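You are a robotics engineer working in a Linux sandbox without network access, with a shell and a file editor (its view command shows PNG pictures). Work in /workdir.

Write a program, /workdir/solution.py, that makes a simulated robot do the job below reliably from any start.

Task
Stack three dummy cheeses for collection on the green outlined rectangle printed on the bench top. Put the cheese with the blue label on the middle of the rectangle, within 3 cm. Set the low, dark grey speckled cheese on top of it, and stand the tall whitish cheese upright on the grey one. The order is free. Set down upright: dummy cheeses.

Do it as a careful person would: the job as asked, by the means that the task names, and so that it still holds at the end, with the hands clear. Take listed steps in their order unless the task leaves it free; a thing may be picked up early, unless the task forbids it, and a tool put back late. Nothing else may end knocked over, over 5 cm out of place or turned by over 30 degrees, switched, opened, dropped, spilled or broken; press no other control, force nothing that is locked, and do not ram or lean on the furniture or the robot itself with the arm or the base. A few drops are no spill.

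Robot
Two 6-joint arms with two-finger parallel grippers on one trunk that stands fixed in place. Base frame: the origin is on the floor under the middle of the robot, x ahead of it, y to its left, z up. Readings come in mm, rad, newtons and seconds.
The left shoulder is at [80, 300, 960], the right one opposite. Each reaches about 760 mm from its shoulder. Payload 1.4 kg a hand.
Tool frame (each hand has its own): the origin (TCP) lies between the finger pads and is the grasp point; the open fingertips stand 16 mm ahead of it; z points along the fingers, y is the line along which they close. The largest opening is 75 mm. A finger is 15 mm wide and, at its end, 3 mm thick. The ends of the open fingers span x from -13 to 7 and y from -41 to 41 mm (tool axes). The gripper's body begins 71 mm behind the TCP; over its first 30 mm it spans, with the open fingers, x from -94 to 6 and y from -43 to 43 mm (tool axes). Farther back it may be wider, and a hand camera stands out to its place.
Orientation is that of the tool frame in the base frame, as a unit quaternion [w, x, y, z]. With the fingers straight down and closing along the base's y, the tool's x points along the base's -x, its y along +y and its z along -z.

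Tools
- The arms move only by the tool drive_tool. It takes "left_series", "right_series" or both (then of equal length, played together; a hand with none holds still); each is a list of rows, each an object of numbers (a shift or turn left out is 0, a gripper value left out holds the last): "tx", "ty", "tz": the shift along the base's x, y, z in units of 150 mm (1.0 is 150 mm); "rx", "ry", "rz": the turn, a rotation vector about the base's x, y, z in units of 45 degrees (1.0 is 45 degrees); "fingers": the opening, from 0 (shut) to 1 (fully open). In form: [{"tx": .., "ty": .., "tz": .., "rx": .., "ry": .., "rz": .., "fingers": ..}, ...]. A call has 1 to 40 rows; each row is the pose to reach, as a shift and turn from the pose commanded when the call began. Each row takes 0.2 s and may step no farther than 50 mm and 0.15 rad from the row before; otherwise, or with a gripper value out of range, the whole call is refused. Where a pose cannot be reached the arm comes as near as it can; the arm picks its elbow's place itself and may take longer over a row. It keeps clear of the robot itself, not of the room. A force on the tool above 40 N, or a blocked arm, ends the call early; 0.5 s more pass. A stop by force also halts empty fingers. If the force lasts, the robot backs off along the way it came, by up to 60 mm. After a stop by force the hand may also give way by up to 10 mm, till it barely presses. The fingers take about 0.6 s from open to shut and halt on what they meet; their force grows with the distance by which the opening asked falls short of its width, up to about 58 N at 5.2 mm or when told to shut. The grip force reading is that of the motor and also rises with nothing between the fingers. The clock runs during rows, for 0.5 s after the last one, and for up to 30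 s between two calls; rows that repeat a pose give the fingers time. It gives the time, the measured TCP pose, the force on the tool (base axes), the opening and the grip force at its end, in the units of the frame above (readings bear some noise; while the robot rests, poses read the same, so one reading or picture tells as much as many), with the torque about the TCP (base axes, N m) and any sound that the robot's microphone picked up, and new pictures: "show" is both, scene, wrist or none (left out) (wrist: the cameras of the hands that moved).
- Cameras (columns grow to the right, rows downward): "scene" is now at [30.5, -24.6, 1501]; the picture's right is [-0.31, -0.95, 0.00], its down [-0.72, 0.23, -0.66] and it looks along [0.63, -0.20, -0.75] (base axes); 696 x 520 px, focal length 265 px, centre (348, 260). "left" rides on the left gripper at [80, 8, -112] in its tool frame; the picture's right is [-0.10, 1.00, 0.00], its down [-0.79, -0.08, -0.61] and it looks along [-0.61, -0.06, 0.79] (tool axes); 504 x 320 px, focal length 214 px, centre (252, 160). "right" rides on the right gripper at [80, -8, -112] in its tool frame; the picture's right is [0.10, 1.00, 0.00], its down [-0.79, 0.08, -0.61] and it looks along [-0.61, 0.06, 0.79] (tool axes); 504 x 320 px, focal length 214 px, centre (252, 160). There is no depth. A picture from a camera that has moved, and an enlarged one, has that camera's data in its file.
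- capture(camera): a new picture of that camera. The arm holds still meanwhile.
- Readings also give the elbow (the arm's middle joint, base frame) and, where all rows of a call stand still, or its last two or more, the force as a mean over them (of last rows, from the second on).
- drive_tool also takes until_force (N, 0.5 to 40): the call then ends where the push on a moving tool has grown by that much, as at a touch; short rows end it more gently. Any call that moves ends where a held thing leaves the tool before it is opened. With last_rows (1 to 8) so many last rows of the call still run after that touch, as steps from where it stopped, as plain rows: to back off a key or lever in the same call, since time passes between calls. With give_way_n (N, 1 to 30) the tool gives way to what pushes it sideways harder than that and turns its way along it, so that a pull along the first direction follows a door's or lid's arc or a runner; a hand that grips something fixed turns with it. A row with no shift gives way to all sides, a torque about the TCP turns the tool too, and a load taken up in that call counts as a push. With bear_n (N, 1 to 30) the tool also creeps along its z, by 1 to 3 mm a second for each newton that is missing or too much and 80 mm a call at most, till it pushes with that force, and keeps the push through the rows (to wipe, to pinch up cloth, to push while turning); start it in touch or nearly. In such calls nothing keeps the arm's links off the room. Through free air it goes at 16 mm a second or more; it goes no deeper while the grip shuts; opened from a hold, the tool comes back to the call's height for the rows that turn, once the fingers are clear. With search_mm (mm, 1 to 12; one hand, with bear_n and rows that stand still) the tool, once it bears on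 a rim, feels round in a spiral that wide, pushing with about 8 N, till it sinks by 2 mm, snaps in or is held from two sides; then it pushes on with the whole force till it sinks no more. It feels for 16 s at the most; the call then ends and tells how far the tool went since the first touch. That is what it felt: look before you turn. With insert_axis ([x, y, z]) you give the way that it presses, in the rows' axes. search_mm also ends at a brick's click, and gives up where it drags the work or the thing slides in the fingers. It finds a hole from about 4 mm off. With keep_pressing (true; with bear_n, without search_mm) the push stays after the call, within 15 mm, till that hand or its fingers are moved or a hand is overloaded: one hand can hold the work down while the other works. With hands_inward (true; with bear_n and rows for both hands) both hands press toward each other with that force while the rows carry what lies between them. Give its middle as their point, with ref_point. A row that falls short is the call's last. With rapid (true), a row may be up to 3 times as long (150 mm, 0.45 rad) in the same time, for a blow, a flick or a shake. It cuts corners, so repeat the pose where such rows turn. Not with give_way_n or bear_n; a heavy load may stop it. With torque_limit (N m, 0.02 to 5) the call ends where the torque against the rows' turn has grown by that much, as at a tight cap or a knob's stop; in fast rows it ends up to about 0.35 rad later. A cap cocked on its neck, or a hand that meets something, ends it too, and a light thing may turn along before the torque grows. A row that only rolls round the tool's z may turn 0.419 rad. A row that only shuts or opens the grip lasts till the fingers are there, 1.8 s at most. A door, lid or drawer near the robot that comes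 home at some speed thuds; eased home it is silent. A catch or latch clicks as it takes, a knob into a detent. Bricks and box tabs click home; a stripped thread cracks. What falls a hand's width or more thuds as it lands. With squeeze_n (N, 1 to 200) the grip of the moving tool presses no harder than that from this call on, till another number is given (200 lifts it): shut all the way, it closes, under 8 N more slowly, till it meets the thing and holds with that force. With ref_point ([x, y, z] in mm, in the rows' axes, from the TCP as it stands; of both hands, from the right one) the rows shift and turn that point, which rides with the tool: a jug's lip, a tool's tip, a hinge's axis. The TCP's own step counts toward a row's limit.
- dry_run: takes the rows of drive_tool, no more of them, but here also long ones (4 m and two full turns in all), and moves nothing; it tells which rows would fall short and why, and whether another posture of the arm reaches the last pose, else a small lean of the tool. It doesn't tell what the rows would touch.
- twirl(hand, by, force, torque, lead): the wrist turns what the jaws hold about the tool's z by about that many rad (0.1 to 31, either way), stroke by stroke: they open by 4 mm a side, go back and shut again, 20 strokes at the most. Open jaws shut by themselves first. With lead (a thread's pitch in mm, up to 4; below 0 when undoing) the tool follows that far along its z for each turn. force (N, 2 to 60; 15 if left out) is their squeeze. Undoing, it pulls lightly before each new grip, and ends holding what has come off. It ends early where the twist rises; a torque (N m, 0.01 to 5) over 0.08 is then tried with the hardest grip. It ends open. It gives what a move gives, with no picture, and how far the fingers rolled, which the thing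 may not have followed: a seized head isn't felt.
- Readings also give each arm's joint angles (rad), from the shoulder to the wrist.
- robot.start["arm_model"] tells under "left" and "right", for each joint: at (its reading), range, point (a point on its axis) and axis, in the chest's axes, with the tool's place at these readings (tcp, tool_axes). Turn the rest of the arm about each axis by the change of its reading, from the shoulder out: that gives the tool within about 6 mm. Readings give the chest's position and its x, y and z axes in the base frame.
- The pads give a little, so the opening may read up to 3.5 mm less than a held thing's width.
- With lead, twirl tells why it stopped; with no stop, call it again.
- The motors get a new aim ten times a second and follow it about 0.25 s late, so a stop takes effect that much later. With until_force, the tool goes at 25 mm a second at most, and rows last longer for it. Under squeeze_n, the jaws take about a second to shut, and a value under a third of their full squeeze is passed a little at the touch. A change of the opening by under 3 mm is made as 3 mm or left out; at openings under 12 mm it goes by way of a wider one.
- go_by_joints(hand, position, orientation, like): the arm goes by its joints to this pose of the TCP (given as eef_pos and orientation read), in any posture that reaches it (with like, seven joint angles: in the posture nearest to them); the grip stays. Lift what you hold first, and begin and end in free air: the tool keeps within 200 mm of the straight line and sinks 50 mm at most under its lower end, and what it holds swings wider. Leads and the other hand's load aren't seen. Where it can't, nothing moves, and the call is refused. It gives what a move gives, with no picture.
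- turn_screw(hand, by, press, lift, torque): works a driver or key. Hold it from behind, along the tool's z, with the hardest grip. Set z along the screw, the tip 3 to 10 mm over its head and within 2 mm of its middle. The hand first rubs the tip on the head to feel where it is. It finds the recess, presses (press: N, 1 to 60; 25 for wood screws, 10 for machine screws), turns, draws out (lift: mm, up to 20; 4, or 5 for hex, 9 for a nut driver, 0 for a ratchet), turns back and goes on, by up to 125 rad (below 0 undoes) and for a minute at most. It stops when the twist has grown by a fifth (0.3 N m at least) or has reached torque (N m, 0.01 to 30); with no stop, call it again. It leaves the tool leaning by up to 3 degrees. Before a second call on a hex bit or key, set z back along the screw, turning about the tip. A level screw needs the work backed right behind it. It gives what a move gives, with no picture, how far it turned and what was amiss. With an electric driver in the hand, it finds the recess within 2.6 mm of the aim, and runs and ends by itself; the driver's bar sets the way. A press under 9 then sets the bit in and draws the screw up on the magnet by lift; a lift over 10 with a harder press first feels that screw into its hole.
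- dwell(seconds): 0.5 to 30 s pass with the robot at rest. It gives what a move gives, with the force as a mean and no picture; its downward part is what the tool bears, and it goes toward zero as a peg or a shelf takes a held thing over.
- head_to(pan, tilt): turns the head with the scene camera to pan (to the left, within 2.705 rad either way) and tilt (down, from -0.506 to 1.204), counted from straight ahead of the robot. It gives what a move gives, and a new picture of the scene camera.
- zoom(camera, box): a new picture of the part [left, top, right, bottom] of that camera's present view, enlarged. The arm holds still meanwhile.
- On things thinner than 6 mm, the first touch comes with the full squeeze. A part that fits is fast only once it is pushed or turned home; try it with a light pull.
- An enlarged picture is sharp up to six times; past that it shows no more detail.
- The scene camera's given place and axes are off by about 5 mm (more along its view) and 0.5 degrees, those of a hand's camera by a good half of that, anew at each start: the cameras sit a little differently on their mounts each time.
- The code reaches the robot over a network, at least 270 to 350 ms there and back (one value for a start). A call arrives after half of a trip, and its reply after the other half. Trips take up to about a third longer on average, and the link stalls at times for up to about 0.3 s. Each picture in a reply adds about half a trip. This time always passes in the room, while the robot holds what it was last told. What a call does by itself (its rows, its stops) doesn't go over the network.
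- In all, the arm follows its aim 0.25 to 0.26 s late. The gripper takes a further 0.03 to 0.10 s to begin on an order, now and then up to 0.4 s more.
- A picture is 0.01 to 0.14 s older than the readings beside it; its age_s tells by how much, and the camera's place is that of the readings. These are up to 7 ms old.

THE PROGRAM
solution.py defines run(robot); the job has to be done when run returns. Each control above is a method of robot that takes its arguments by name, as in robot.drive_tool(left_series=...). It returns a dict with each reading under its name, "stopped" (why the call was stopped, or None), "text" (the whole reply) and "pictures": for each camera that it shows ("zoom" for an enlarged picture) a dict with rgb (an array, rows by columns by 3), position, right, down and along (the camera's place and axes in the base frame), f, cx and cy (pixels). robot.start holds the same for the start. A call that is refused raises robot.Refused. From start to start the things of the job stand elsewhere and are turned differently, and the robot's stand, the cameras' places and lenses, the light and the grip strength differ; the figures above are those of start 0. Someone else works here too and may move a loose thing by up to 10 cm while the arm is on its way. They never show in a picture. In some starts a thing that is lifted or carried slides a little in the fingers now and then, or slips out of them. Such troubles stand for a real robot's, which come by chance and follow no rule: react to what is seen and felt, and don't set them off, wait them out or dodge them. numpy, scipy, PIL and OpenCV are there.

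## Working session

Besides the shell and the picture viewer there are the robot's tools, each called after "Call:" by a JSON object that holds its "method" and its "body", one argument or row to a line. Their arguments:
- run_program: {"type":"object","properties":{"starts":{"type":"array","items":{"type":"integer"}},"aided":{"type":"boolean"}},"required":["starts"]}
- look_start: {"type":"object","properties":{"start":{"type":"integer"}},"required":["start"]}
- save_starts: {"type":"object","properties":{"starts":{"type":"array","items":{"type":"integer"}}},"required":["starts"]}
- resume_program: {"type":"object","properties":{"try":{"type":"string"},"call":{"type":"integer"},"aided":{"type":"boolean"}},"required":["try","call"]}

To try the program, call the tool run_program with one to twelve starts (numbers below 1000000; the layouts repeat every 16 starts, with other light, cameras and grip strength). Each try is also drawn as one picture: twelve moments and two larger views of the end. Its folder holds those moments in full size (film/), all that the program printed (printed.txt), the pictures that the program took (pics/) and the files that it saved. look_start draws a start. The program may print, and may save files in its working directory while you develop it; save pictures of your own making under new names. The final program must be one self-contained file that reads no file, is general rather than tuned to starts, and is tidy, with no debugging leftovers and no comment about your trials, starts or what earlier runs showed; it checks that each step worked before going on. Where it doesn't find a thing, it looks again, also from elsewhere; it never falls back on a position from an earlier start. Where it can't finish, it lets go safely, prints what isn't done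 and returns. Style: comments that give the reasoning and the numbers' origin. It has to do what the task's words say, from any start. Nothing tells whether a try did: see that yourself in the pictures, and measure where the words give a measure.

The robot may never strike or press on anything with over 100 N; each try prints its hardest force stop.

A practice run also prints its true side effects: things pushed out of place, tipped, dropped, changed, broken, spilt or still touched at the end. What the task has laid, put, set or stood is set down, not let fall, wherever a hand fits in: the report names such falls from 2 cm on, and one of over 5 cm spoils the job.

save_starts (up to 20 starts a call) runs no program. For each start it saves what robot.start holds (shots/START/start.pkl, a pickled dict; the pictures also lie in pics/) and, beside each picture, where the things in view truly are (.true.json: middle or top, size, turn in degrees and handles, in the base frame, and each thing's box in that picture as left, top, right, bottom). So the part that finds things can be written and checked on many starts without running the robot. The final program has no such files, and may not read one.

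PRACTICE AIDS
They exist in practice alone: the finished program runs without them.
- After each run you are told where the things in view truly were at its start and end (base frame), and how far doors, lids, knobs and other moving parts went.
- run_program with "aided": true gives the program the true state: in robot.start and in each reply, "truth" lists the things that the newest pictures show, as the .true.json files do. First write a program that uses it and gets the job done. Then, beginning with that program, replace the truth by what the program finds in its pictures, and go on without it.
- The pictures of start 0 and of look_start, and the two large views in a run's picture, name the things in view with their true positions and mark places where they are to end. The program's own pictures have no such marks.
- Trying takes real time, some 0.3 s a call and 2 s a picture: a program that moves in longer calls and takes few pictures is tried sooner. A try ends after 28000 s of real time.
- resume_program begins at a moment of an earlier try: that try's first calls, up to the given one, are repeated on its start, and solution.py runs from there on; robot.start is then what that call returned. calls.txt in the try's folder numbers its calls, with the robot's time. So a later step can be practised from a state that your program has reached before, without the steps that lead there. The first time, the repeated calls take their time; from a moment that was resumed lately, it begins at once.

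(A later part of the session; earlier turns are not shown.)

```bash
cd /workdir; cat > solution.py <<'E'
import numpy as np, pickle
from scipy.spatial.transform import Rotation as Rot
def ori(az,lean):
    return Rot.from_euler('z',az)*Rot.from_euler('y',np.pi-lean)
def Q(q): return Rot.from_quat([q[1],q[2],q[3],q[0]])
def proj(c,P):
    d=np.array(P)-c['position']; return c['cx']+c['f']*d@c['right']/(d@c['along']), c['cy']+c['f']*d@c['down']/(d@c['along'])
def run(robot):
    s=robot.start
    cmd={h:(np.array(s[h+'_eef_pos']),Q(s[h+'_orientation'])) for h in ('left','right')}
    log=[]
    def move(h,p,R,hold=1,**k):
        p0,R0=cmd[h]; d=np.array(p)-p0; r=(R*R0.inv()).as_rotvec()
        n=int(max(1,np.ceil(np.linalg.norm(d)/35),np.ceil(np.linalg.norm(r)/.12)))
        rows=[dict(zip(('tx','ty','tz','rx','ry','rz'),map(float,np.r_[d/150,r/(np.pi/4)]*min(1,(i+1)/n)))) for i in range(n+hold)]
        o=robot.drive_tool(**{h+'_series':rows},**k); cmd[h]=(np.array(p,float),R)
        print(h,'cmd',p,'got',o[h+'_eef_pos'],'rot err',np.degrees((Q(o[h+'_orientation'])*R.inv()).as_rotvec()).round(1),o[h+'_ft_force'],o['stopped'],o['t'])
        log.append(o)
        return o
    c=s['pictures']['scene']
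    u,v=proj(c,[500,0,940])
    o=robot.zoom(camera='scene',box=[u-90,v-67,u+90,v+67]); log.append(o)
    print(o['text']); print({k:(v if k!='rgb' else v.shape) for k,v in o['pictures']['zoom'].items()})
    u,v=proj(c,[490,65,950])
    o=robot.zoom(camera='scene',box=[u-50,v-37,u+50,v+37]); log.append(o)
    move('right',[398,-302,1080],ori(0,0))
    move('left',[306,300,1080],ori(0,0))
    o=move('right',[480,-150,1040],ori(.35,.7),show='both')
    print(o['text'])
    o=move('left',[430,190,1040],ori(-.35,.7),show='both')
    o=robot.head_to(pan=0,tilt=.9); print(o['text']); log.append(o)
    o=move('left',[330,330,1100],ori(0,.3))
    o=move('right',[400,-50,1100],ori(1.4,.9),show='both')
    c=o['pictures']['scene'];u,v=proj(c,[390,-130,1130])
    o=robot.zoom(camera='scene',box=[u-100,v-75,u+100,v+75]); log.append(o)
    pickle.dump(log,open('log.pkl','wb'))
E
```

```text
(no output)
```

Call:
{"method": "run_program", "body": {
  "starts": [0],
  "aided": true
}}

```text
start 0: the program ran to its end; ended at 18 s after 10 calls; force stops 0; side effects: none; picture: runs/002_start0/film.png
truly, at the start (base frame, mm): blue-labelled dummy cheese middle [538.0, 8.0, 948.0], turned -4.0 degrees; green pick-up mark top [515.0, -115.0, 930.0], turned -90.0 degrees; ash grey dummy cheese middle [443.0, 36.0, 947.0], turned -85.0 degrees; tall white dummy cheese middle [500.0, 140.0, 959.0], turned -90.0 degrees; top right drawer middle [579.0, 55.0, 798.0], slid to 0.0 (shut 0.0, open 380.0); reject tray middle [750.0, -100.0, 955.0], turned -90.0 degrees; undersized dummy cheese middle [750.0, -60.0, 947.0], turned -90.0 degrees; second right drawer middle [579.0, 55.0, 649.0], slid to 0.0 (shut 0.0, open 380.0)
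truly, at the end (base frame, mm): blue-labelled dummy cheese middle [538.0, 8.0, 948.0], turned -4.0 degrees; green pick-up mark top [515.0, -115.0, 930.0], turned -90.0 degrees; ash grey dummy cheese middle [443.0, 36.0, 947.0], turned -85.0 degrees; tall white dummy cheese middle [500.0, 140.0, 959.0], turned -90.0 degrees; top right drawer middle [579.0, 55.0, 798.0], slid to 0.0 (shut 0.0, open 380.0); undersized dummy cheese middle [750.0, -60.0, 947.0], turned -90.0 degrees; reject tray middle [750.0, -100.0, 955.0], turned -90.0 degrees; pass tray middle [750.0, 140.0, 955.0], turned -90.0 degrees; second right drawer middle [579.0, 55.0, 649.0], slid to 0.0 (shut 0.0, open 380.0); round dummy cheese middle [760.0, 185.0, 954.0], turned -90.0 degrees
truly, parts that move: top right drawer slides from 0 (shut) to 380 (open) mm: 0 at the start, 0 to 0 on the way, 0 at the end; second right drawer slides from 0 (shut) to 380 (open) mm: 0 at the start, 0 to 0 on the way, 0 at the end
3.87 times; it has an f, cx and cy of its own
{'position': array([  30.5,  -24.6, 1501. ]), 'right': array([-0.3066, -0.9518,  0.    ]), 'down': array([-0.7169,  0.2309, -0.6578]), 'along': array([ 0.6261, -0.2017, -0.7532]), 'f': 1025.1, 'cx': 589.3, 'cy': 205.1, 'age_s': 0.042, 'rgb': (520, 696, 3)}
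right cmd [398, -302, 1080] got [397.5, -302.4, 1008.7] rot err [-0.2 -0.5 -0.1] [-3.0, -0.3, -2.6] None 2.6
left cmd [306, 300, 1080] got [304.8, 299.5, 1033.9] rot err [ 0.3 -0.3 -0.3] [-3.5, -0.8, -2.9] None 4.5
right cmd [480, -150, 1040] got [478.9, -149.3, 965.6] rot err [ 0.1  0.8 -0.3] [3.8, 1.2, 0.8] None 6.9
t: 6.9
left_eef_pos: [304.9, 299.5, 1034.0]
left_orientation: [0.003, 0.003, 1.0, 0.003]
left_ft_force: [-2.9, -0.7, -2.7]
left_wrist_torque: [0.03, -0.05, -0.02]
left_opening: 75.0
left_gripper_force: 0.1
left_joint angles: [0.007, 0.077, 0.0, 1.529, 1.529, 1.578, 0.002]
left_elbow: [100.1, 300.0, 1222.9]
right_eef_pos: [478.9, -149.3, 965.6]
right_orientation: [0.332, -0.16, 0.928, 0.061]
right_ft_force: [3.8, 1.2, 0.8]
right_wrist_torque: [0.03, 0.09, 0.0]
right_opening: 75.0
right_gripper_force: 0.0
right_joint angles: [0.342, 0.218, 0.0, 1.745, 0.489, 1.564, 0.003]
right_elbow: [132.9, -274.0, 1217.9]
right joints allow a turn about the tool's z of: [2.094, -2.094]
chest position: [0.1, 0.2, 959.9]
chest axes: [[1.0, 0.0, 0.0], [0.0, 1.0, 0.0], [0.0, 0.0, 1.0]]
head pan, tilt: [-0.312, 0.853]
left cmd [430, 190, 1040] got [430.1, 191.5, 991.6] rot err [0.2 0.1 0.8] [1.0, -1.0, 0.2] None 9.8
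t: 11.7
left_eef_pos: [430.0, 191.5, 991.6]
left_orientation: [0.337, 0.158, 0.927, -0.056]
left_ft_force: [1.0, -0.1, 1.3]
left_wrist_torque: [-0.01, 0.02, 0.04]
left_opening: 75.0
left_gripper_force: 0.1
left_joint angles: [0.274, -0.024, 0.0, 1.913, 0.557, 1.532, -0.049]
left_elbow: [73.1, 296.0, 1224.0]
right_eef_pos: [478.8, -149.3, 965.5]
right_orientation: [0.332, -0.16, 0.928, 0.061]
right_ft_force: [4.1, 0.9, 0.2]
right_wrist_torque: [0.01, 0.07, -0.03]
right_opening: 75.0
right_gripper_force: 0.1
right_joint angles: [0.342, 0.218, 0.0, 1.747, 0.489, 1.564, 0.003]
right_elbow: [132.9, -274.0, 1217.9]
chest position: [0.1, 0.2, 959.9]
chest axes: [[1.0, 0.0, 0.0], [0.0, 1.0, 0.0], [0.0, 0.0, 1.0]]
head pan, tilt: [0.0, 0.901]
left cmd [330, 330, 1100] got [328.8, 328.5, 1052.3] rot err [-0.  -0.5  0.2] [-0.2, -1.1, -0.6] None 14.2
right cmd [400, -50, 1100] got [399.9, -53.0, 1029.6] rot err [ 0.4 -0.4 -0.8] [-4.3, -0.6, -1.7] None 17.1
```

```bash
cd /workdir; ls runs runs/002_start0 runs/002_start0/*/; cat runs/002_start0/calls.txt | cut -c1-200; head -5 runs/002_start0/printed.txt
```

```text
runs:
002_start0

runs/002_start0:
calls.txt
film
film.png
log.pkl
pics
printed.txt
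solution.py

runs/002_start0/film/:
00_0s.png
01_0s.png
02_7s.png
03_7s.png
04_10s.png
05_10s.png
06_12s.png
07_12s.png
08_17s.png
09_17s.png
10_18s.png
11_18s.png

runs/002_start0/pics/:
000_left.json
000_left.png
000_right.json
000_right.png
000_scene.json
000_scene.png
001_zoom.json
001_zoom.png
002_zoom.json
002_zoom.png
005_right.json
005_right.png
005_scene.json
005_scene.png
006_left.json
006_left.png
006_scene.json
006_scene.png
007_scene.json
007_scene.png
009_right.json
009_right.png
009_scene.json
009_scene.png
010_zoom.json
010_zoom.png
1 0.2 s zoom
2 0.7 s zoom
3 2.6 s drive_tool
4 4.5 s drive_tool
5 6.9 s drive_tool
6 9.8 s drive_tool
7 11.7 s head_to
8 14.2 s drive_tool
9 17.1 s drive_tool
10 17.8 s zoom
3.87 times; it has an f, cx and cy of its own
{'position': array([  30.5,  -24.6, 1501. ]), 'right': array([-0.3066, -0.9518,  0.    ]), 'down': array([-0.7169,  0.2309, -0.6578]), 'along': array([ 0.6261, -0.2017, -0.7532]), 'f': 1025.1, 'cx': 589.3, 'cy': 205.1, 'age_s': 0.042, 'rgb': (520, 696, 3)}
right cmd [398, -302, 1080] got [397.5, -302.4, 1008.7] rot err [-0.2 -0.5 -0.1] [-3.0, -0.3, -2.6] None 2.6
left cmd [306, 300, 1080] got [304.8, 299.5, 1033.9] rot err [ 0.3 -0.3 -0.3] [-3.5, -0.8, -2.9] None 4.5
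right cmd [480, -150, 1040] got [478.9, -149.3, 965.6] rot err [ 0.1  0.8 -0.3] [3.8, 1.2, 0.8] None 6.9
```

View /workdir/runs/002_start0/film.png

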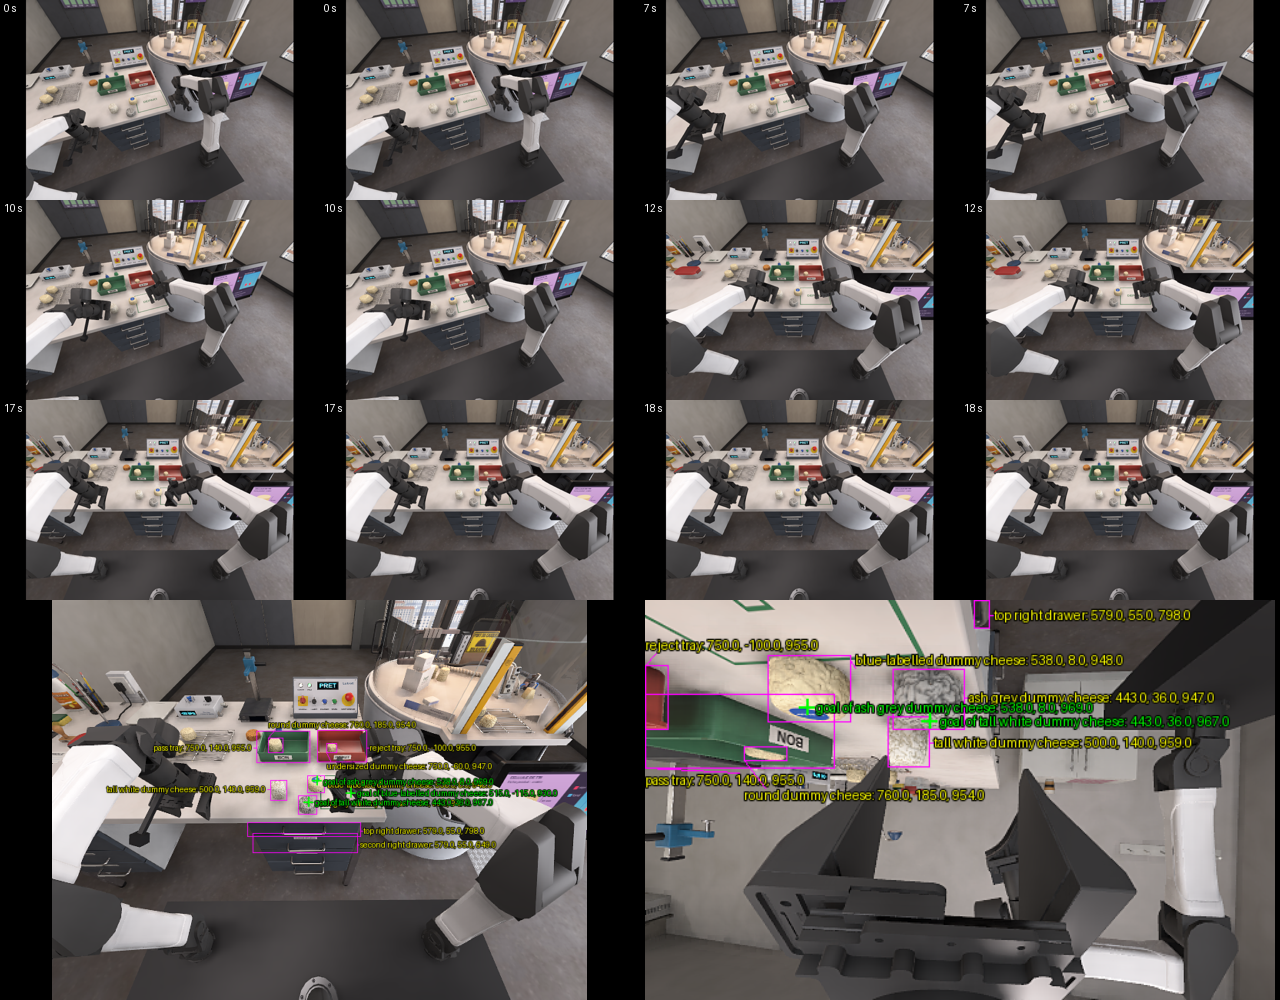

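```bash
cd /workdir; cat > dev/mont.py <<'E'
import sys
from PIL import Image
def mont(files,out,cols=2,w=None):
    ims=[Image.open(f).convert('RGB') if isinstance(f,str) else Image.fromarray(f) for f in files]
    if w: ims=[i.resize((w,int(i.height*w/i.width)),Image.LANCZOS) for i in ims]
    W=max(i.width for i in ims); H=max(i.height for i in ims)
    rows=-(-len(ims)//cols)
    M=Image.new('RGB',(W*cols,H*rows))
    for k,i in enumerate(ims): M.paste(i,(W*(k%cols),H*(k//cols)))
    M.save(out)
if __name__=='__main__':
    mont(sys.argv[4:],sys.argv[1],int(sys.argv[2]),int(sys.argv[3]) or None)
E
P=runs/002_start0/pics; python3 dev/mont.py pics/a.png 2 0 $P/001_zoom.png $P/002_zoom.png $P/010_zoom.png $P/006_left.png
```

```text
(no output)
```

View /workdir/pics/a.png

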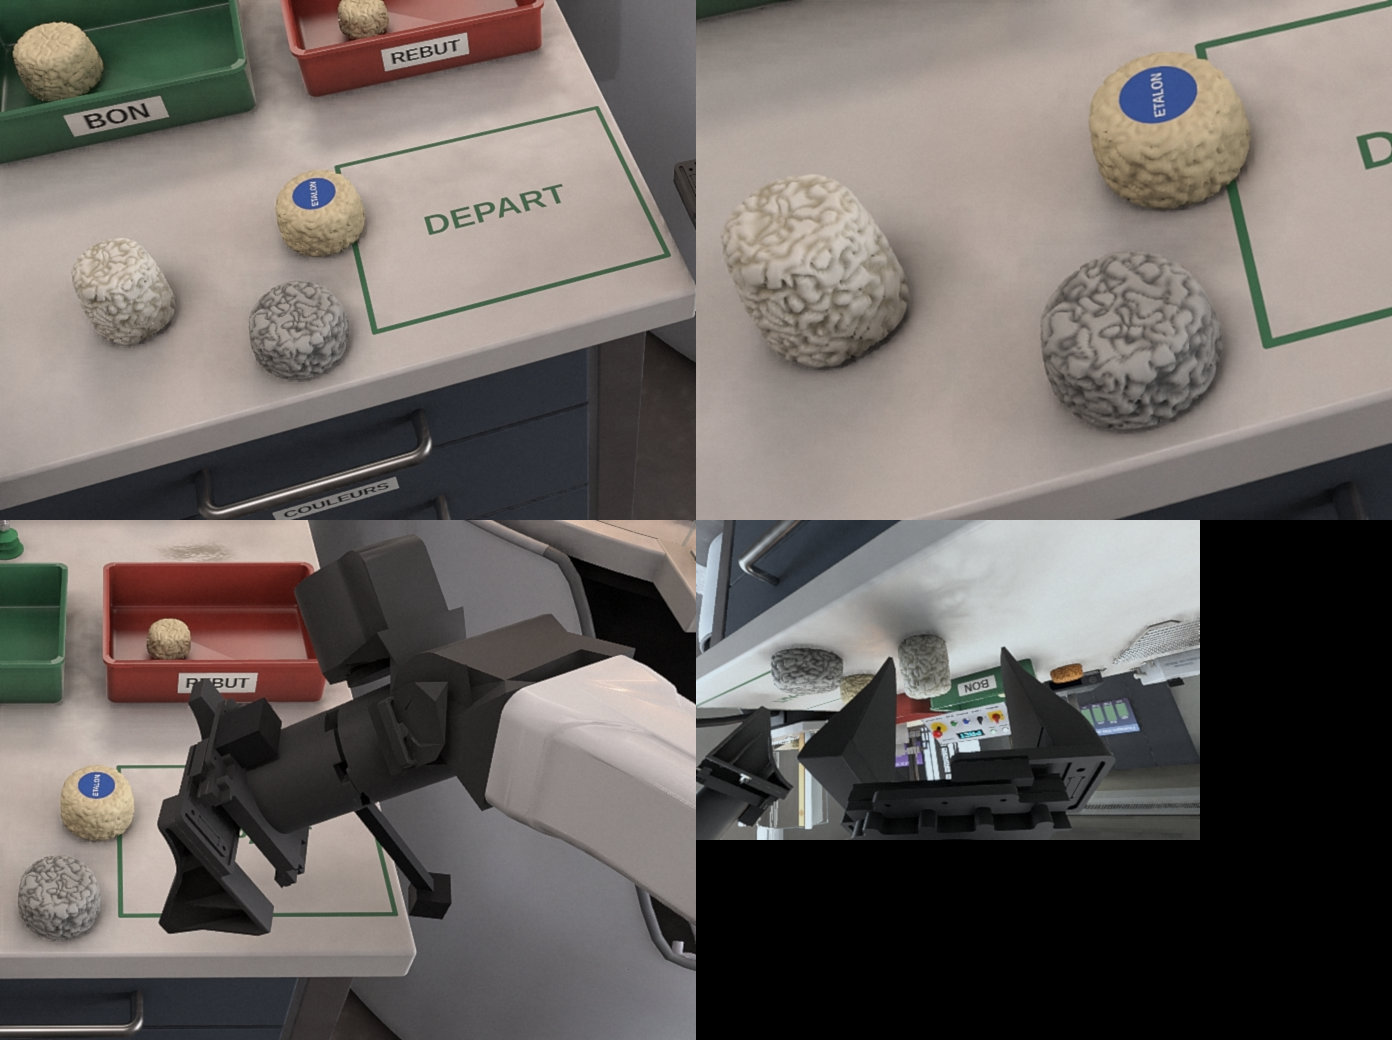

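```bash
cd /workdir; cat > dev/base0.py <<'E'
import numpy as np, pickle
from scipy.spatial.transform import Rotation as Rot
def ori(az,lean):
    return Rot.from_euler('z',az)*Rot.from_euler('y',np.pi-lean)
def Q(q): return Rot.from_quat([q[1],q[2],q[3],q[0]])
def proj(c,P):
    d=np.array(P)-c['position']; return np.stack([c['cx']+c['f']*(d@c['right'])/(d@c['along']), c['cy']+c['f']*(d@c['down'])/(d@c['along'])],-1)
BASE={'left':np.array([60,300.]),'right':np.array([60,-300.])}
def slack(h,p,R):
    M=R.as_matrix(); W=np.array(p)-M@[43.2,0,166.5]
    d=W[:2]-BASE[h]; r=np.linalg.norm(d); u=d/r
    z=np.array([M[:2,2]@u,M[2,2]]); z/=np.linalg.norm(z)
    J=np.array([r-20,W[2]-960])-74*z
    return 516.2-np.linalg.norm(J)
def radial(h,p):
    d=np.array(p[:2])-BASE[h]; return np.arctan2(d[1],d[0])
class Bot:
    def __init__(s,robot): s.r=robot; s.o=robot.start; s.log=[s.o]
    def move(s,h,p,R,hold=1,step=35,fingers=None,quiet=False,**k):
        assert slack(h,p,R)>3,(p,slack(h,p,R))
        p0,R0=np.array(s.o[h+'_eef_pos']),Q(s.o[h+'_orientation']); d=np.array(p)-p0; r=(R*R0.inv()).as_rotvec()
        n=int(max(1,np.ceil(np.linalg.norm(d)/step),np.ceil(np.linalg.norm(r)/.12)))
        rows=[dict(zip(('tx','ty','tz','rx','ry','rz'),map(float,np.r_[d/150,r/(np.pi/4)]*min(1,(i+1)/n)))) for i in range(n+hold)]
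        if fingers is not None: rows[0]['fingers']=fingers
        o=s.r.drive_tool(**{h+'_series':rows},**k); s.o=o
        if not quiet: print(h[0],np.round(p),(np.array(o[h+'_eef_pos'])-p).round(1),np.degrees((Q(o[h+'_orientation'])*R.inv()).as_rotvec()).round(1),o[h+'_ft_force'],o['stopped'],o['t'])
        s.log.append(o)
        return o
    def grip(s,h,f,n=1,**k):
        o=s.r.drive_tool(**{h+'_series':[{'fingers':f}]*n},**k); s.o=o; s.log.append(o)
        print(h[0],'grip',f,o[h+'_opening'],o[h+'_gripper_force'],o[h+'_eef_pos'],o[h+'_ft_force'],o['stopped'],o['t'])
        return o
    def save(s): pickle.dump(s.log,open('log.pkl','wb'))
def truth(o,name):
    t=o['truth']
    if isinstance(t,dict): t=t.get('things',t)
    for th in t:
        if name in th['name']: return th
E
cat dev/base0.py - > solution.py <<'E'
def run(robot):
    b=Bot(robot); s=robot.start
    C=np.array(truth(s,'green')['top'])
    D=np.radians
    for h in ('right','left'):
        p=np.array(s[h+'_eef_pos']); p[2]=985
        b.move(h,p,ori(0,0),quiet=True)
        b.move(h,[400,p[1],1080],ori(0,D(35)),quiet=True)
    for h in ('right','left'):
        az=radial(h,C); u=np.array([np.cos(az),np.sin(az),0])
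        for back,z,lean in ((120,1080,45),(120,1040,45),(120,1080,45),(80,1060,45),(160,1060,45),(160,1060,30),(160,1090,55),(30,1060,50)):
            p=C-back*u; p[2]=z
            if slack(h,p,ori(az,D(lean)))>8: b.move(h,p,ori(az,D(lean)),show='wrist',quiet=True)
        b.move(h,[400,BASE[h][1],1080],ori(0,D(35)),quiet=True)
    b.save()
E
```

```text
(no output)
```

Call:
{"method": "run_program", "body": {
  "starts": [4,5,7,10],
  "aided": true
}}

```text
start 4: the program ran to its end; ended at 45 s after 22 calls; force stops 0; side effects: none; picture: runs/003_start4/film.png
truly, at the start (base frame, mm): blue-labelled dummy cheese middle [579.0, 113.0, 948.0], turned 90.0 degrees; green pick-up mark top [565.0, -65.0, 930.0], turned -90.0 degrees; ash grey dummy cheese middle [495.0, 110.0, 947.0], turned -90.0 degrees; tall white dummy cheese middle [528.0, 223.0, 959.0], turned -161.0 degrees; top right drawer middle [629.0, 105.0, 798.0], slid to 0.0 (shut 0.0, open 380.0); second right drawer middle [629.0, 105.0, 649.0], slid to 0.0 (shut 0.0, open 380.0)
truly, at the end (base frame, mm): blue-labelled dummy cheese middle [579.0, 113.0, 948.0], turned 90.0 degrees; green pick-up mark top [565.0, -65.0, 930.0], turned -90.0 degrees; ash grey dummy cheese middle [495.0, 110.0, 947.0], turned -90.0 degrees; tall white dummy cheese middle [528.0, 223.0, 959.0], turned -161.0 degrees; top right drawer middle [629.0, 105.0, 798.0], slid to 0.0 (shut 0.0, open 380.0); round dummy cheese middle [810.0, 235.0, 954.0], turned -90.0 degrees; pass tray middle [800.0, 190.0, 955.0], turned -90.0 degrees
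truly, parts that move: top right drawer slides from 0 (shut) to 380 (open) mm: 0 at the start, 0 to 0 on the way, 0 at the end; second right drawer slides from 0 (shut) to 380 (open) mm: 0 at the start, 0 to 0 on the way, 0 at the end

start 5: the program ran to its end; ended at 44 s after 22 calls; force stops 0; side effects: none; picture: runs/003_start5/film.png
truly, at the start (base frame, mm): blue-labelled dummy cheese middle [600.0, 69.0, 948.0], turned -90.0 degrees; green pick-up mark top [565.0, -65.0, 930.0], turned -90.0 degrees; ash grey dummy cheese middle [479.0, 78.0, 947.0], turned -75.0 degrees; tall white dummy cheese middle [550.0, 190.0, 959.0], turned -90.0 degrees; top right drawer middle [629.0, 105.0, 798.0], slid to 0.0 (shut 0.0, open 380.0); second right drawer middle [629.0, 105.0, 649.0], slid to 0.0 (shut 0.0, open 380.0)
truly, at the end (base frame, mm): blue-labelled dummy cheese middle [600.0, 69.0, 948.0], turned -90.0 degrees; green pick-up mark top [565.0, -65.0, 930.0], turned -90.0 degrees; ash grey dummy cheese middle [479.0, 78.0, 947.0], turned -75.0 degrees; tall white dummy cheese middle [550.0, 190.0, 959.0], turned -90.0 degrees; top right drawer middle [629.0, 105.0, 798.0], slid to 0.0 (shut 0.0, open 380.0); round dummy cheese middle [810.0, 235.0, 954.0], turned -90.0 degrees; pass tray middle [800.0, 190.0, 955.0], turned -90.0 degrees
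truly, parts that move: top right drawer slides from 0 (shut) to 380 (open) mm: 0 at the start, 0 to 0 on the way, 0 at the end; second right drawer slides from 0 (shut) to 380 (open) mm: 0 at the start, 0 to 0 on the way, 0 at the end

start 7: the program ran to its end; ended at 35 s after 17 calls; force stops 0; side effects: none; picture: runs/003_start7/film.png
truly, at the start (base frame, mm): blue-labelled dummy cheese middle [621.0, 34.0, 948.0], turned 35.0 degrees; green pick-up mark top [615.0, -115.0, 930.0], turned -90.0 degrees; ash grey dummy cheese middle [531.0, 32.0, 947.0], turned -171.0 degrees; tall white dummy cheese middle [594.0, 161.0, 959.0], turned 71.0 degrees; top right drawer middle [679.0, 55.0, 798.0], slid to 0.0 (shut 0.0, open 380.0); second right drawer middle [679.0, 55.0, 649.0], slid to 0.0 (shut 0.0, open 380.0)
truly, at the end (base frame, mm): blue-labelled dummy cheese middle [621.0, 34.0, 948.0], turned 35.0 degrees; green pick-up mark top [615.0, -115.0, 930.0], turned -90.0 degrees; ash grey dummy cheese middle [531.0, 32.0, 947.0], turned -171.0 degrees; tall white dummy cheese middle [594.0, 161.0, 959.0], turned 71.0 degrees
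truly, parts that move: top right drawer slides from 0 (shut) to 380 (open) mm: 0 at the start, 0 to 0 on the way, 0 at the end; second right drawer slides from 0 (shut) to 380 (open) mm: 0 at the start, 0 to 0 on the way, 0 at the end

start 10: the program ran to its end; ended at 43 s after 22 calls; force stops 0; side effects: none; picture: runs/003_start10/film.png
truly, at the start (base frame, mm): blue-labelled dummy cheese middle [608.0, 88.0, 948.0], turned 126.0 degrees; green pick-up mark top [565.0, -65.0, 930.0], turned -90.0 degrees; ash grey dummy cheese middle [503.0, 99.0, 947.0], turned -90.0 degrees; tall white dummy cheese middle [550.0, 190.0, 959.0], turned -90.0 degrees; top right drawer middle [629.0, 105.0, 798.0], slid to 0.0 (shut 0.0, open 380.0); second right drawer middle [629.0, 105.0, 649.0], slid to 0.0 (shut 0.0, open 380.0)
truly, at the end (base frame, mm): blue-labelled dummy cheese middle [608.0, 88.0, 948.0], turned 126.0 degrees; green pick-up mark top [565.0, -65.0, 930.0], turned -90.0 degrees; ash grey dummy cheese middle [503.0, 99.0, 947.0], turned -90.0 degrees; tall white dummy cheese middle [550.0, 190.0, 959.0], turned -90.0 degrees; top right drawer middle [629.0, 105.0, 798.0], slid to 0.0 (shut 0.0, open 380.0); round dummy cheese middle [810.0, 235.0, 954.0], turned -90.0 degrees; pass tray middle [800.0, 190.0, 955.0], turned -90.0 degrees
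truly, parts that move: top right drawer slides from 0 (shut) to 380 (open) mm: 0 at the start, 0 to 0 on the way, 0 at the end; second right drawer slides from 0 (shut) to 380 (open) mm: 0 at the start, 0 to 0 on the way, 0 at the end
```

```bash
cd /workdir; ls runs/003_start4/pics | tr '\n' ' '; python3 dev/mont.py pics/a.png 3 0 runs/003_start{4,5,10}/pics/005_right.png runs/003_start{4,5,10}/pics/014_left.png  runs/003_start{4,5,10}/pics/019_left.png
```

```text
000_left.json 000_left.png 000_right.json 000_right.png 000_scene.json 000_scene.png 006_right.json 006_right.png 007_right.json 007_right.png 009_right.json 009_right.png 010_right.json 010_right.png 011_right.json 011_right.png 013_right.json 013_right.png 014_right.json 014_right.png 015_right.json 015_right.png 018_left.json 018_left.png 020_left.json 020_left.png 021_left.json 021_left.png 022_left.json 022_left.png 023_left.json 023_left.png 025_left.json 025_left.png 026_left.json 026_left.png 027_left.json 027_left.png Traceback (most recent call last):
  File "/workdir/dev/mont.py", line 12, in <module>
    mont(sys.argv[4:],sys.argv[1],int(sys.argv[2]),int(sys.argv[3]) or None)
    ~~~~^^^^^^^^^^^^^^^^^^^^^^^^^^^^^^^^^^^^^^^^^^^^^^^^^^^^^^^^^^^^^^^^^^^^
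  File "/workdir/dev/mont.py", line 4, in mont
    ims=[Image.open(f).convert('RGB') if isinstance(f,str) else Image.fromarray(f) for f in files]
         ~~~~~~~~~~^^^
    fp = builtins.open(filename, "rb")
FileNotFoundError: [Errno 2] No such file or directory: 'runs/003_start4/pics/005_right.png'
```

View /workdir/pics/a.png

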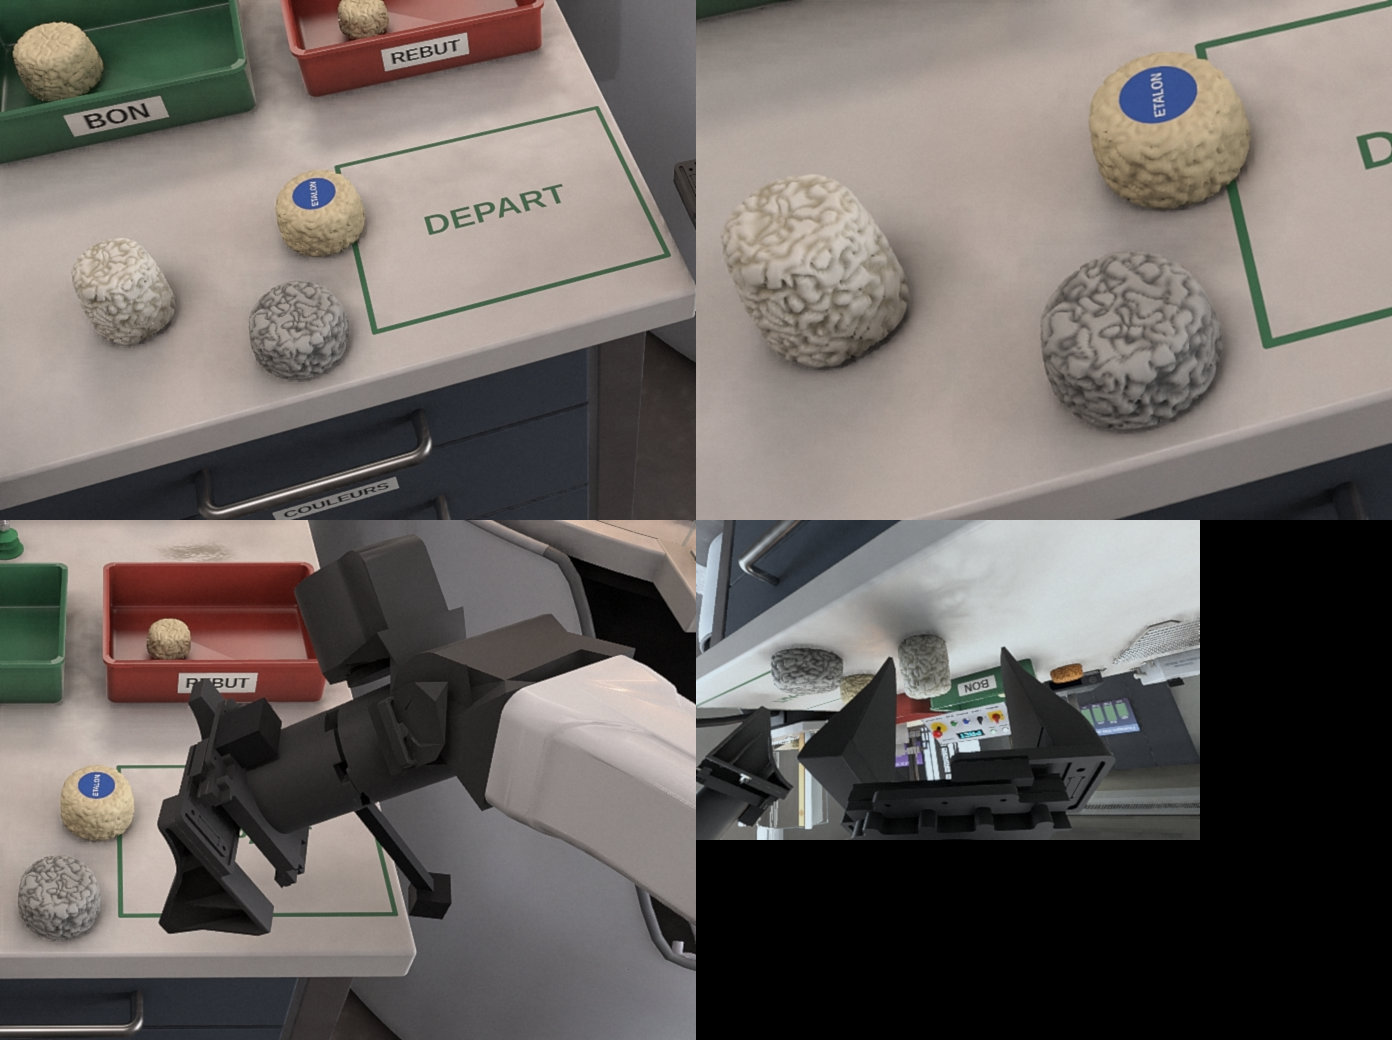

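```bash
cd /workdir/dev; cat > pnp.py <<'E'
from base0 import *
import cv2, sys
from mont import mont
from scipy.optimize import minimize, least_squares
from scipy import ndimage as ndi
def rectpts(C,yaw,n=30,a=110,b=85):
    t=(np.arange(n)+.5)/n*2-1
    P=np.r_[np.c_[a*t,b+0*t],np.c_[a*t,-b+0*t],np.c_[a+0*t,b*t],np.c_[-a+0*t,b*t]]
    return Rot.from_euler('z',yaw,degrees=True).apply(np.c_[P,np.zeros(len(P))])+C
def adj(c,x,piv):
    R=Rot.from_rotvec(np.radians(x[:3])); d=dict(c)
    for k in('right','down','along'): d[k]=R.apply(c[k])
    d['position']=R.apply(c['position']-piv)+piv+x[3:]; return d
def fit(c,P,piv):
    im=c['rgb'].astype(np.float32); r=np.log(im[...,0]+10)
    bh=cv2.morphologyEx(r,cv2.MORPH_BLACKHAT,np.ones((9,9),np.uint8))
    g=np.log(im[...,1]+10)-.5*(r+np.log(im[...,2]+10)); g=cv2.GaussianBlur(g,(0,0),.8); g=cv2.morphologyEx(g,cv2.MORPH_TOPHAT,np.ones((9,9),np.uint8))
    bright=cv2.morphologyEx(im[...,0],cv2.MORPH_CLOSE,np.ones((9,9),np.uint8))>110
    S=np.sqrt(np.clip(bh,0,1)*np.clip(g,0,.4))*bright
    def sc(x,I):
        uv=proj(adj(c,x,piv),P)-.5
        return -ndi.map_coordinates(I,[uv[:,1],uv[:,0]],order=1).mean()
    I=cv2.GaussianBlur(S,(0,0),3); best=[]
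    for a in range(-8,9,2):
        for b in range(-8,9,2):
            for d in range(-8,9,2):
                x=np.array([a,b,d,0,0,0.]); best.append((sc(x,I),tuple(x)))
    x=np.array(min(best)[1])
    for sg in (4,2,1):
        I=cv2.GaussianBlur(S,(0,0),sg)
        r=minimize(lambda x:100*sc(x*[1,1,1,3,3,3],I),x/[1,1,1,3,3,3],method='BFGS',options=dict(eps=1e-2)); x=r.x*[1,1,1,3,3,3]
    return x,-r.fun
if __name__=='__main__':
  ims=[]
  for s in (4,5,7,10):
    L=pickle.load(open(f'../runs/003_start{s}/log.pkl','rb'))
    g=truth(L[0],'green'); P=rectpts(np.array(g['top']),g['yaw'],a=108,b=83)
    print('start',s); k=0
    for o in L[1:]:
        for h,c in o['pictures'].items():
            p=np.array(o[h+'_eef_pos']); x,q=fit(c,P,p)
            R=Q(o[h+'_orientation']); z=R.apply([0,0,1]); az=np.arctan2(z[1],z[0]); A=Rot.from_euler('z',-az)
            print(' ',h[0],p.round(),round(np.degrees(np.arccos(-z[2]))),'rot',A.apply(x[:3]).round(1),'tcp',A.apply(x[3:]).round(1),round(q,1))
            if k%8==0:
                im=c['rgb'].copy()
                for u in proj(c,P): cv2.circle(im,tuple(int(a) for a in u),1,(255,0,0),-1)
                for u in proj(adj(c,x,p),P)[::3]: cv2.circle(im,tuple(int(a) for a in u),0,(0,0,255),-1)
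                ims.append(im)
            k+=1
  mont(ims[:6],'../pics/a.png',3)
E
python3 pnp.py
```

```text
start 4
  r [ 454. -119. 1082.] 45 rot [-0.1  1.2 -0.7] tcp [-3.3  1.4  1.6] 20.3
  r [ 460. -114. 1042.] 45 rot [-0.   0.5 -1. ] tcp [-3.9  0.7 -1.4] 22.8
  r [ 455. -117. 1080.] 45 rot [-0.2  0.7 -1. ] tcp [-3.6  2.7  0.5] 19.6
  r [ 490. -100. 1061.] 45 rot [-0.2  0.4 -1.2] tcp [-2.6  2.  -1.2] 19.4
  r [ 424. -129. 1057.] 45 rot [-0.1  0.6 -1. ] tcp [-5.3  2.1 -1.2] 19.8
  r [ 418. -133. 1061.] 31 rot [-0.4  0.2 -0.9] tcp [-6.4  2.9 -1.2] 19.1
  r [ 422. -131. 1088.] 54 rot [ 0.3  1.2 -0.1] tcp [-2.2 -0.2  1.1] 14.6
  r [ 536.  -78. 1063.] 51 rot [ 0.3  1.  -0.5] tcp [ 0.8  0.7 -0.7] 11.8
  l [ 469.    8. 1087.] 46 rot [3.5 1.2 0.6] tcp [-6.1  1.3 -1.7] 19.8
  l [ 470.    5. 1034.] 44 rot [3.6 1.4 0.5] tcp [-6.7  2.2 -3.1] 25.9
  l [ 467.    4. 1088.] 46 rot [3.7 1.8 0.9] tcp [-5.7 -0.4  0.1] 18.8
  l [ 499.  -19. 1060.] 45 rot [3.8 1.7 0.8] tcp [-4.3 -1.3 -1.5] 20.5
  l [ 437.   28. 1053.] 44 rot [3.5 1.1 0.1] tcp [-7.5  0.4 -3.7] 21.4
  l [ 434.   29. 1066.] 31 rot [ 3.8  1.2 -0.2] tcp [-9.5  1.1  0.8] 22.0
  l [ 437.   28. 1083.] 54 rot [2.2 3.7 1.6] tcp [-0.3 -0.4  0.5] 13.4
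  l [ 538.  -46. 1069.] 52 rot [3.4 1.3 0.7] tcp [-3.2 -0.3 -3.4] 12.5
start 5
  r [ 452. -118. 1080.] 45 rot [-2.2 -1.6  0.4] tcp [-7.2 -3.6  9.3] 9.8
  r [ 459. -115. 1043.] 46 rot [-2.1 -1.6  0.6] tcp [-6.6 -4.2  7.9] 12.2
  r [ 457. -116. 1081.] 46 rot [-2.4 -1.5  0.1] tcp [-6.9 -1.5  9.9] 9.3
  r [ 488. -100. 1056.] 44 rot [-2.7 -0.9  0.1] tcp [-4.5 -1.2 10.2] 9.9
  r [ 424. -129. 1059.] 45 rot [-3.8 -3.5 -0. ] tcp [-12.8   0.3   6.1] 8.4
  r [ 419. -133. 1063.] 31 rot [-2.3 -1.5  0.8] tcp [-8.  -0.5  9.8] 10.5
  r [ 421. -131. 1088.] 54 rot [-2.7 -1.5 -0.6] tcp [-8.8  1.8 10.1] 6.7
  r [ 536.  -78. 1061.] 51 rot [-2.4 -1.6 -0.5] tcp [2.1 1.1 6.1] 5.4
  l [ 466.    4. 1084.] 46 rot [-1.7  1.5  2.2] tcp [-9.5  0.1  3.5] 12.9
  l [ 469.    3. 1034.] 44 rot [-2.   1.3  1.8] tcp [-10.5   0.3   0.9] 15.2
  l [ 466.    6. 1087.] 46 rot [-2.   1.1  1.4] tcp [-9.8  0.2  3.1] 12.2
  l [ 500.  -18. 1062.] 45 rot [-1.7  1.5  2.5] tcp [-7.8 -1.4  2.3] 12.4
  l [ 437.   27. 1055.] 44 rot [-2.   1.1  1.9] tcp [-11.8   0.3   1.7] 11.4
  l [ 434.   30. 1062.] 31 rot [-1.5  1.3  2.6] tcp [-11.5   0.1   5.6] 12.8
  l [ 437.   28. 1087.] 54 rot [-2.1  1.5  1.7] tcp [-11.7  -0.2   3.6] 10.3
  l [ 537.  -44. 1066.] 51 rot [-2.4  1.3  1.4] tcp [-2.3  1.9 -1.7] 7.9
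start 7
  r [ 497. -154. 1078.] 45 rot [-1.7  1.1 -0.9] tcp [-15.7  -0.5  -1.7] 21.3
  r [ 505. -152. 1043.] 46 rot [-1.7  1.4 -1. ] tcp [-15.    0.2  -2.4] 22.9
  r [ 503. -153. 1082.] 45 rot [-1.8  1.3 -1.1] tcp [-15.1   1.1  -1. ] 20.0
  r [ 538. -141. 1061.] 45 rot [-1.9  1.4 -1. ] tcp [-13.7   0.9  -1.1] 20.8
  r [ 465. -165. 1054.] 44 rot [-1.9  1.1 -0.9] tcp [-16.4   0.4  -3. ] 17.1
  r [ 461. -165. 1064.] 31 rot [-2.2  0.9 -0.7] tcp [-17.    0.8   1.2] 17.3
  r [ 464. -165. 1087.] 54 rot [-1.7  1.6 -1.2] tcp [-15.6   1.2  -2.9] 16.6
  r [ 584. -126. 1065.] 52 rot [-1.3  4.  -1.4] tcp [ 0.8 -0.5 -1.5] 9.9
  l [ 521.  -44. 1046.] 46 rot [-1.8 -7.7 -1.7] tcp [-6.9 -3.6  5.1] 10.7
  l [ 486.  -20. 1044.] 43 rot [ 1.2 -4.6  1.2] tcp [-17.7 -19.4  16.1] 12.3
  l [ 487.  -20. 1098.] 56 rot [-2.1 -5.9 -4.1] tcp [-1.3 -1.5  4.1] 3.0
start 10
  r [ 453. -117. 1081.] 45 rot [-2.6 -1.   0. ] tcp [0.1 0.1 0.1] 9.5
  r [ 460. -114. 1041.] 45 rot [ 0.3 -2.8 -1.1] tcp [-13.8   0.6   5.7] 24.6
  r [ 456. -117. 1081.] 46 rot [-0.2 -2.  -1.8] tcp [-14.1   4.8  10.1] 19.6
  r [ 488. -101. 1060.] 44 rot [-0.4 -1.8 -2. ] tcp [-13.1   4.9  10.2] 20.6
  r [ 425. -130. 1060.] 45 rot [-0.2 -2.  -1.8] tcp [-15.7   3.5   9.2] 23.7
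  r [ 418. -134. 1061.] 31 rot [-0.9 -2.  -1.8] tcp [-14.1   5.4  10.6] 22.2
  r [ 422. -130. 1089.] 54 rot [ 0.2 -2.  -1.6] tcp [-17.1   3.4   9. ] 14.4
  r [ 534.  -78. 1063.] 51 rot [ 1.2 -1.  -0.3] tcp [5.1 2.3 3.8] 10.6
  l [ 467.    9. 1088.] 46 rot [1.2 2.5 1.5] tcp [-17.9  -1.8   3.7] 12.4
  l [ 470.    5. 1041.] 45 rot [ 8.8 -4.4  4.6] tcp [-108.   -47.4   52.8] 19.5
  l [ 466.    6. 1079.] 45 rot [1.2 2.  1.3] tcp [-17.7  -0.4   1.7] 13.7
  l [ 501.  -18. 1060.] 45 rot [-1.5  8.7  3.9] tcp [ 0.2 -0.2  0.2] 8.4
  l [ 436.   28. 1052.] 44 rot [2.4 0.7 2. ] tcp [-32.8  -4.8   6.8] 10.5
  l [ 434.   30. 1066.] 31 rot [1.6 1.6 1.2] tcp [-18.7   0.3   4.4] 11.4
  l [ 437.   27. 1086.] 54 rot [1.  2.7 1.3] tcp [-22.9  -1.    4.8] 10.3
  l [ 538.  -46. 1068.] 52 rot [1.7 1.8 1.8] tcp [-12.4  -4.3  -3.7] 7.0
```

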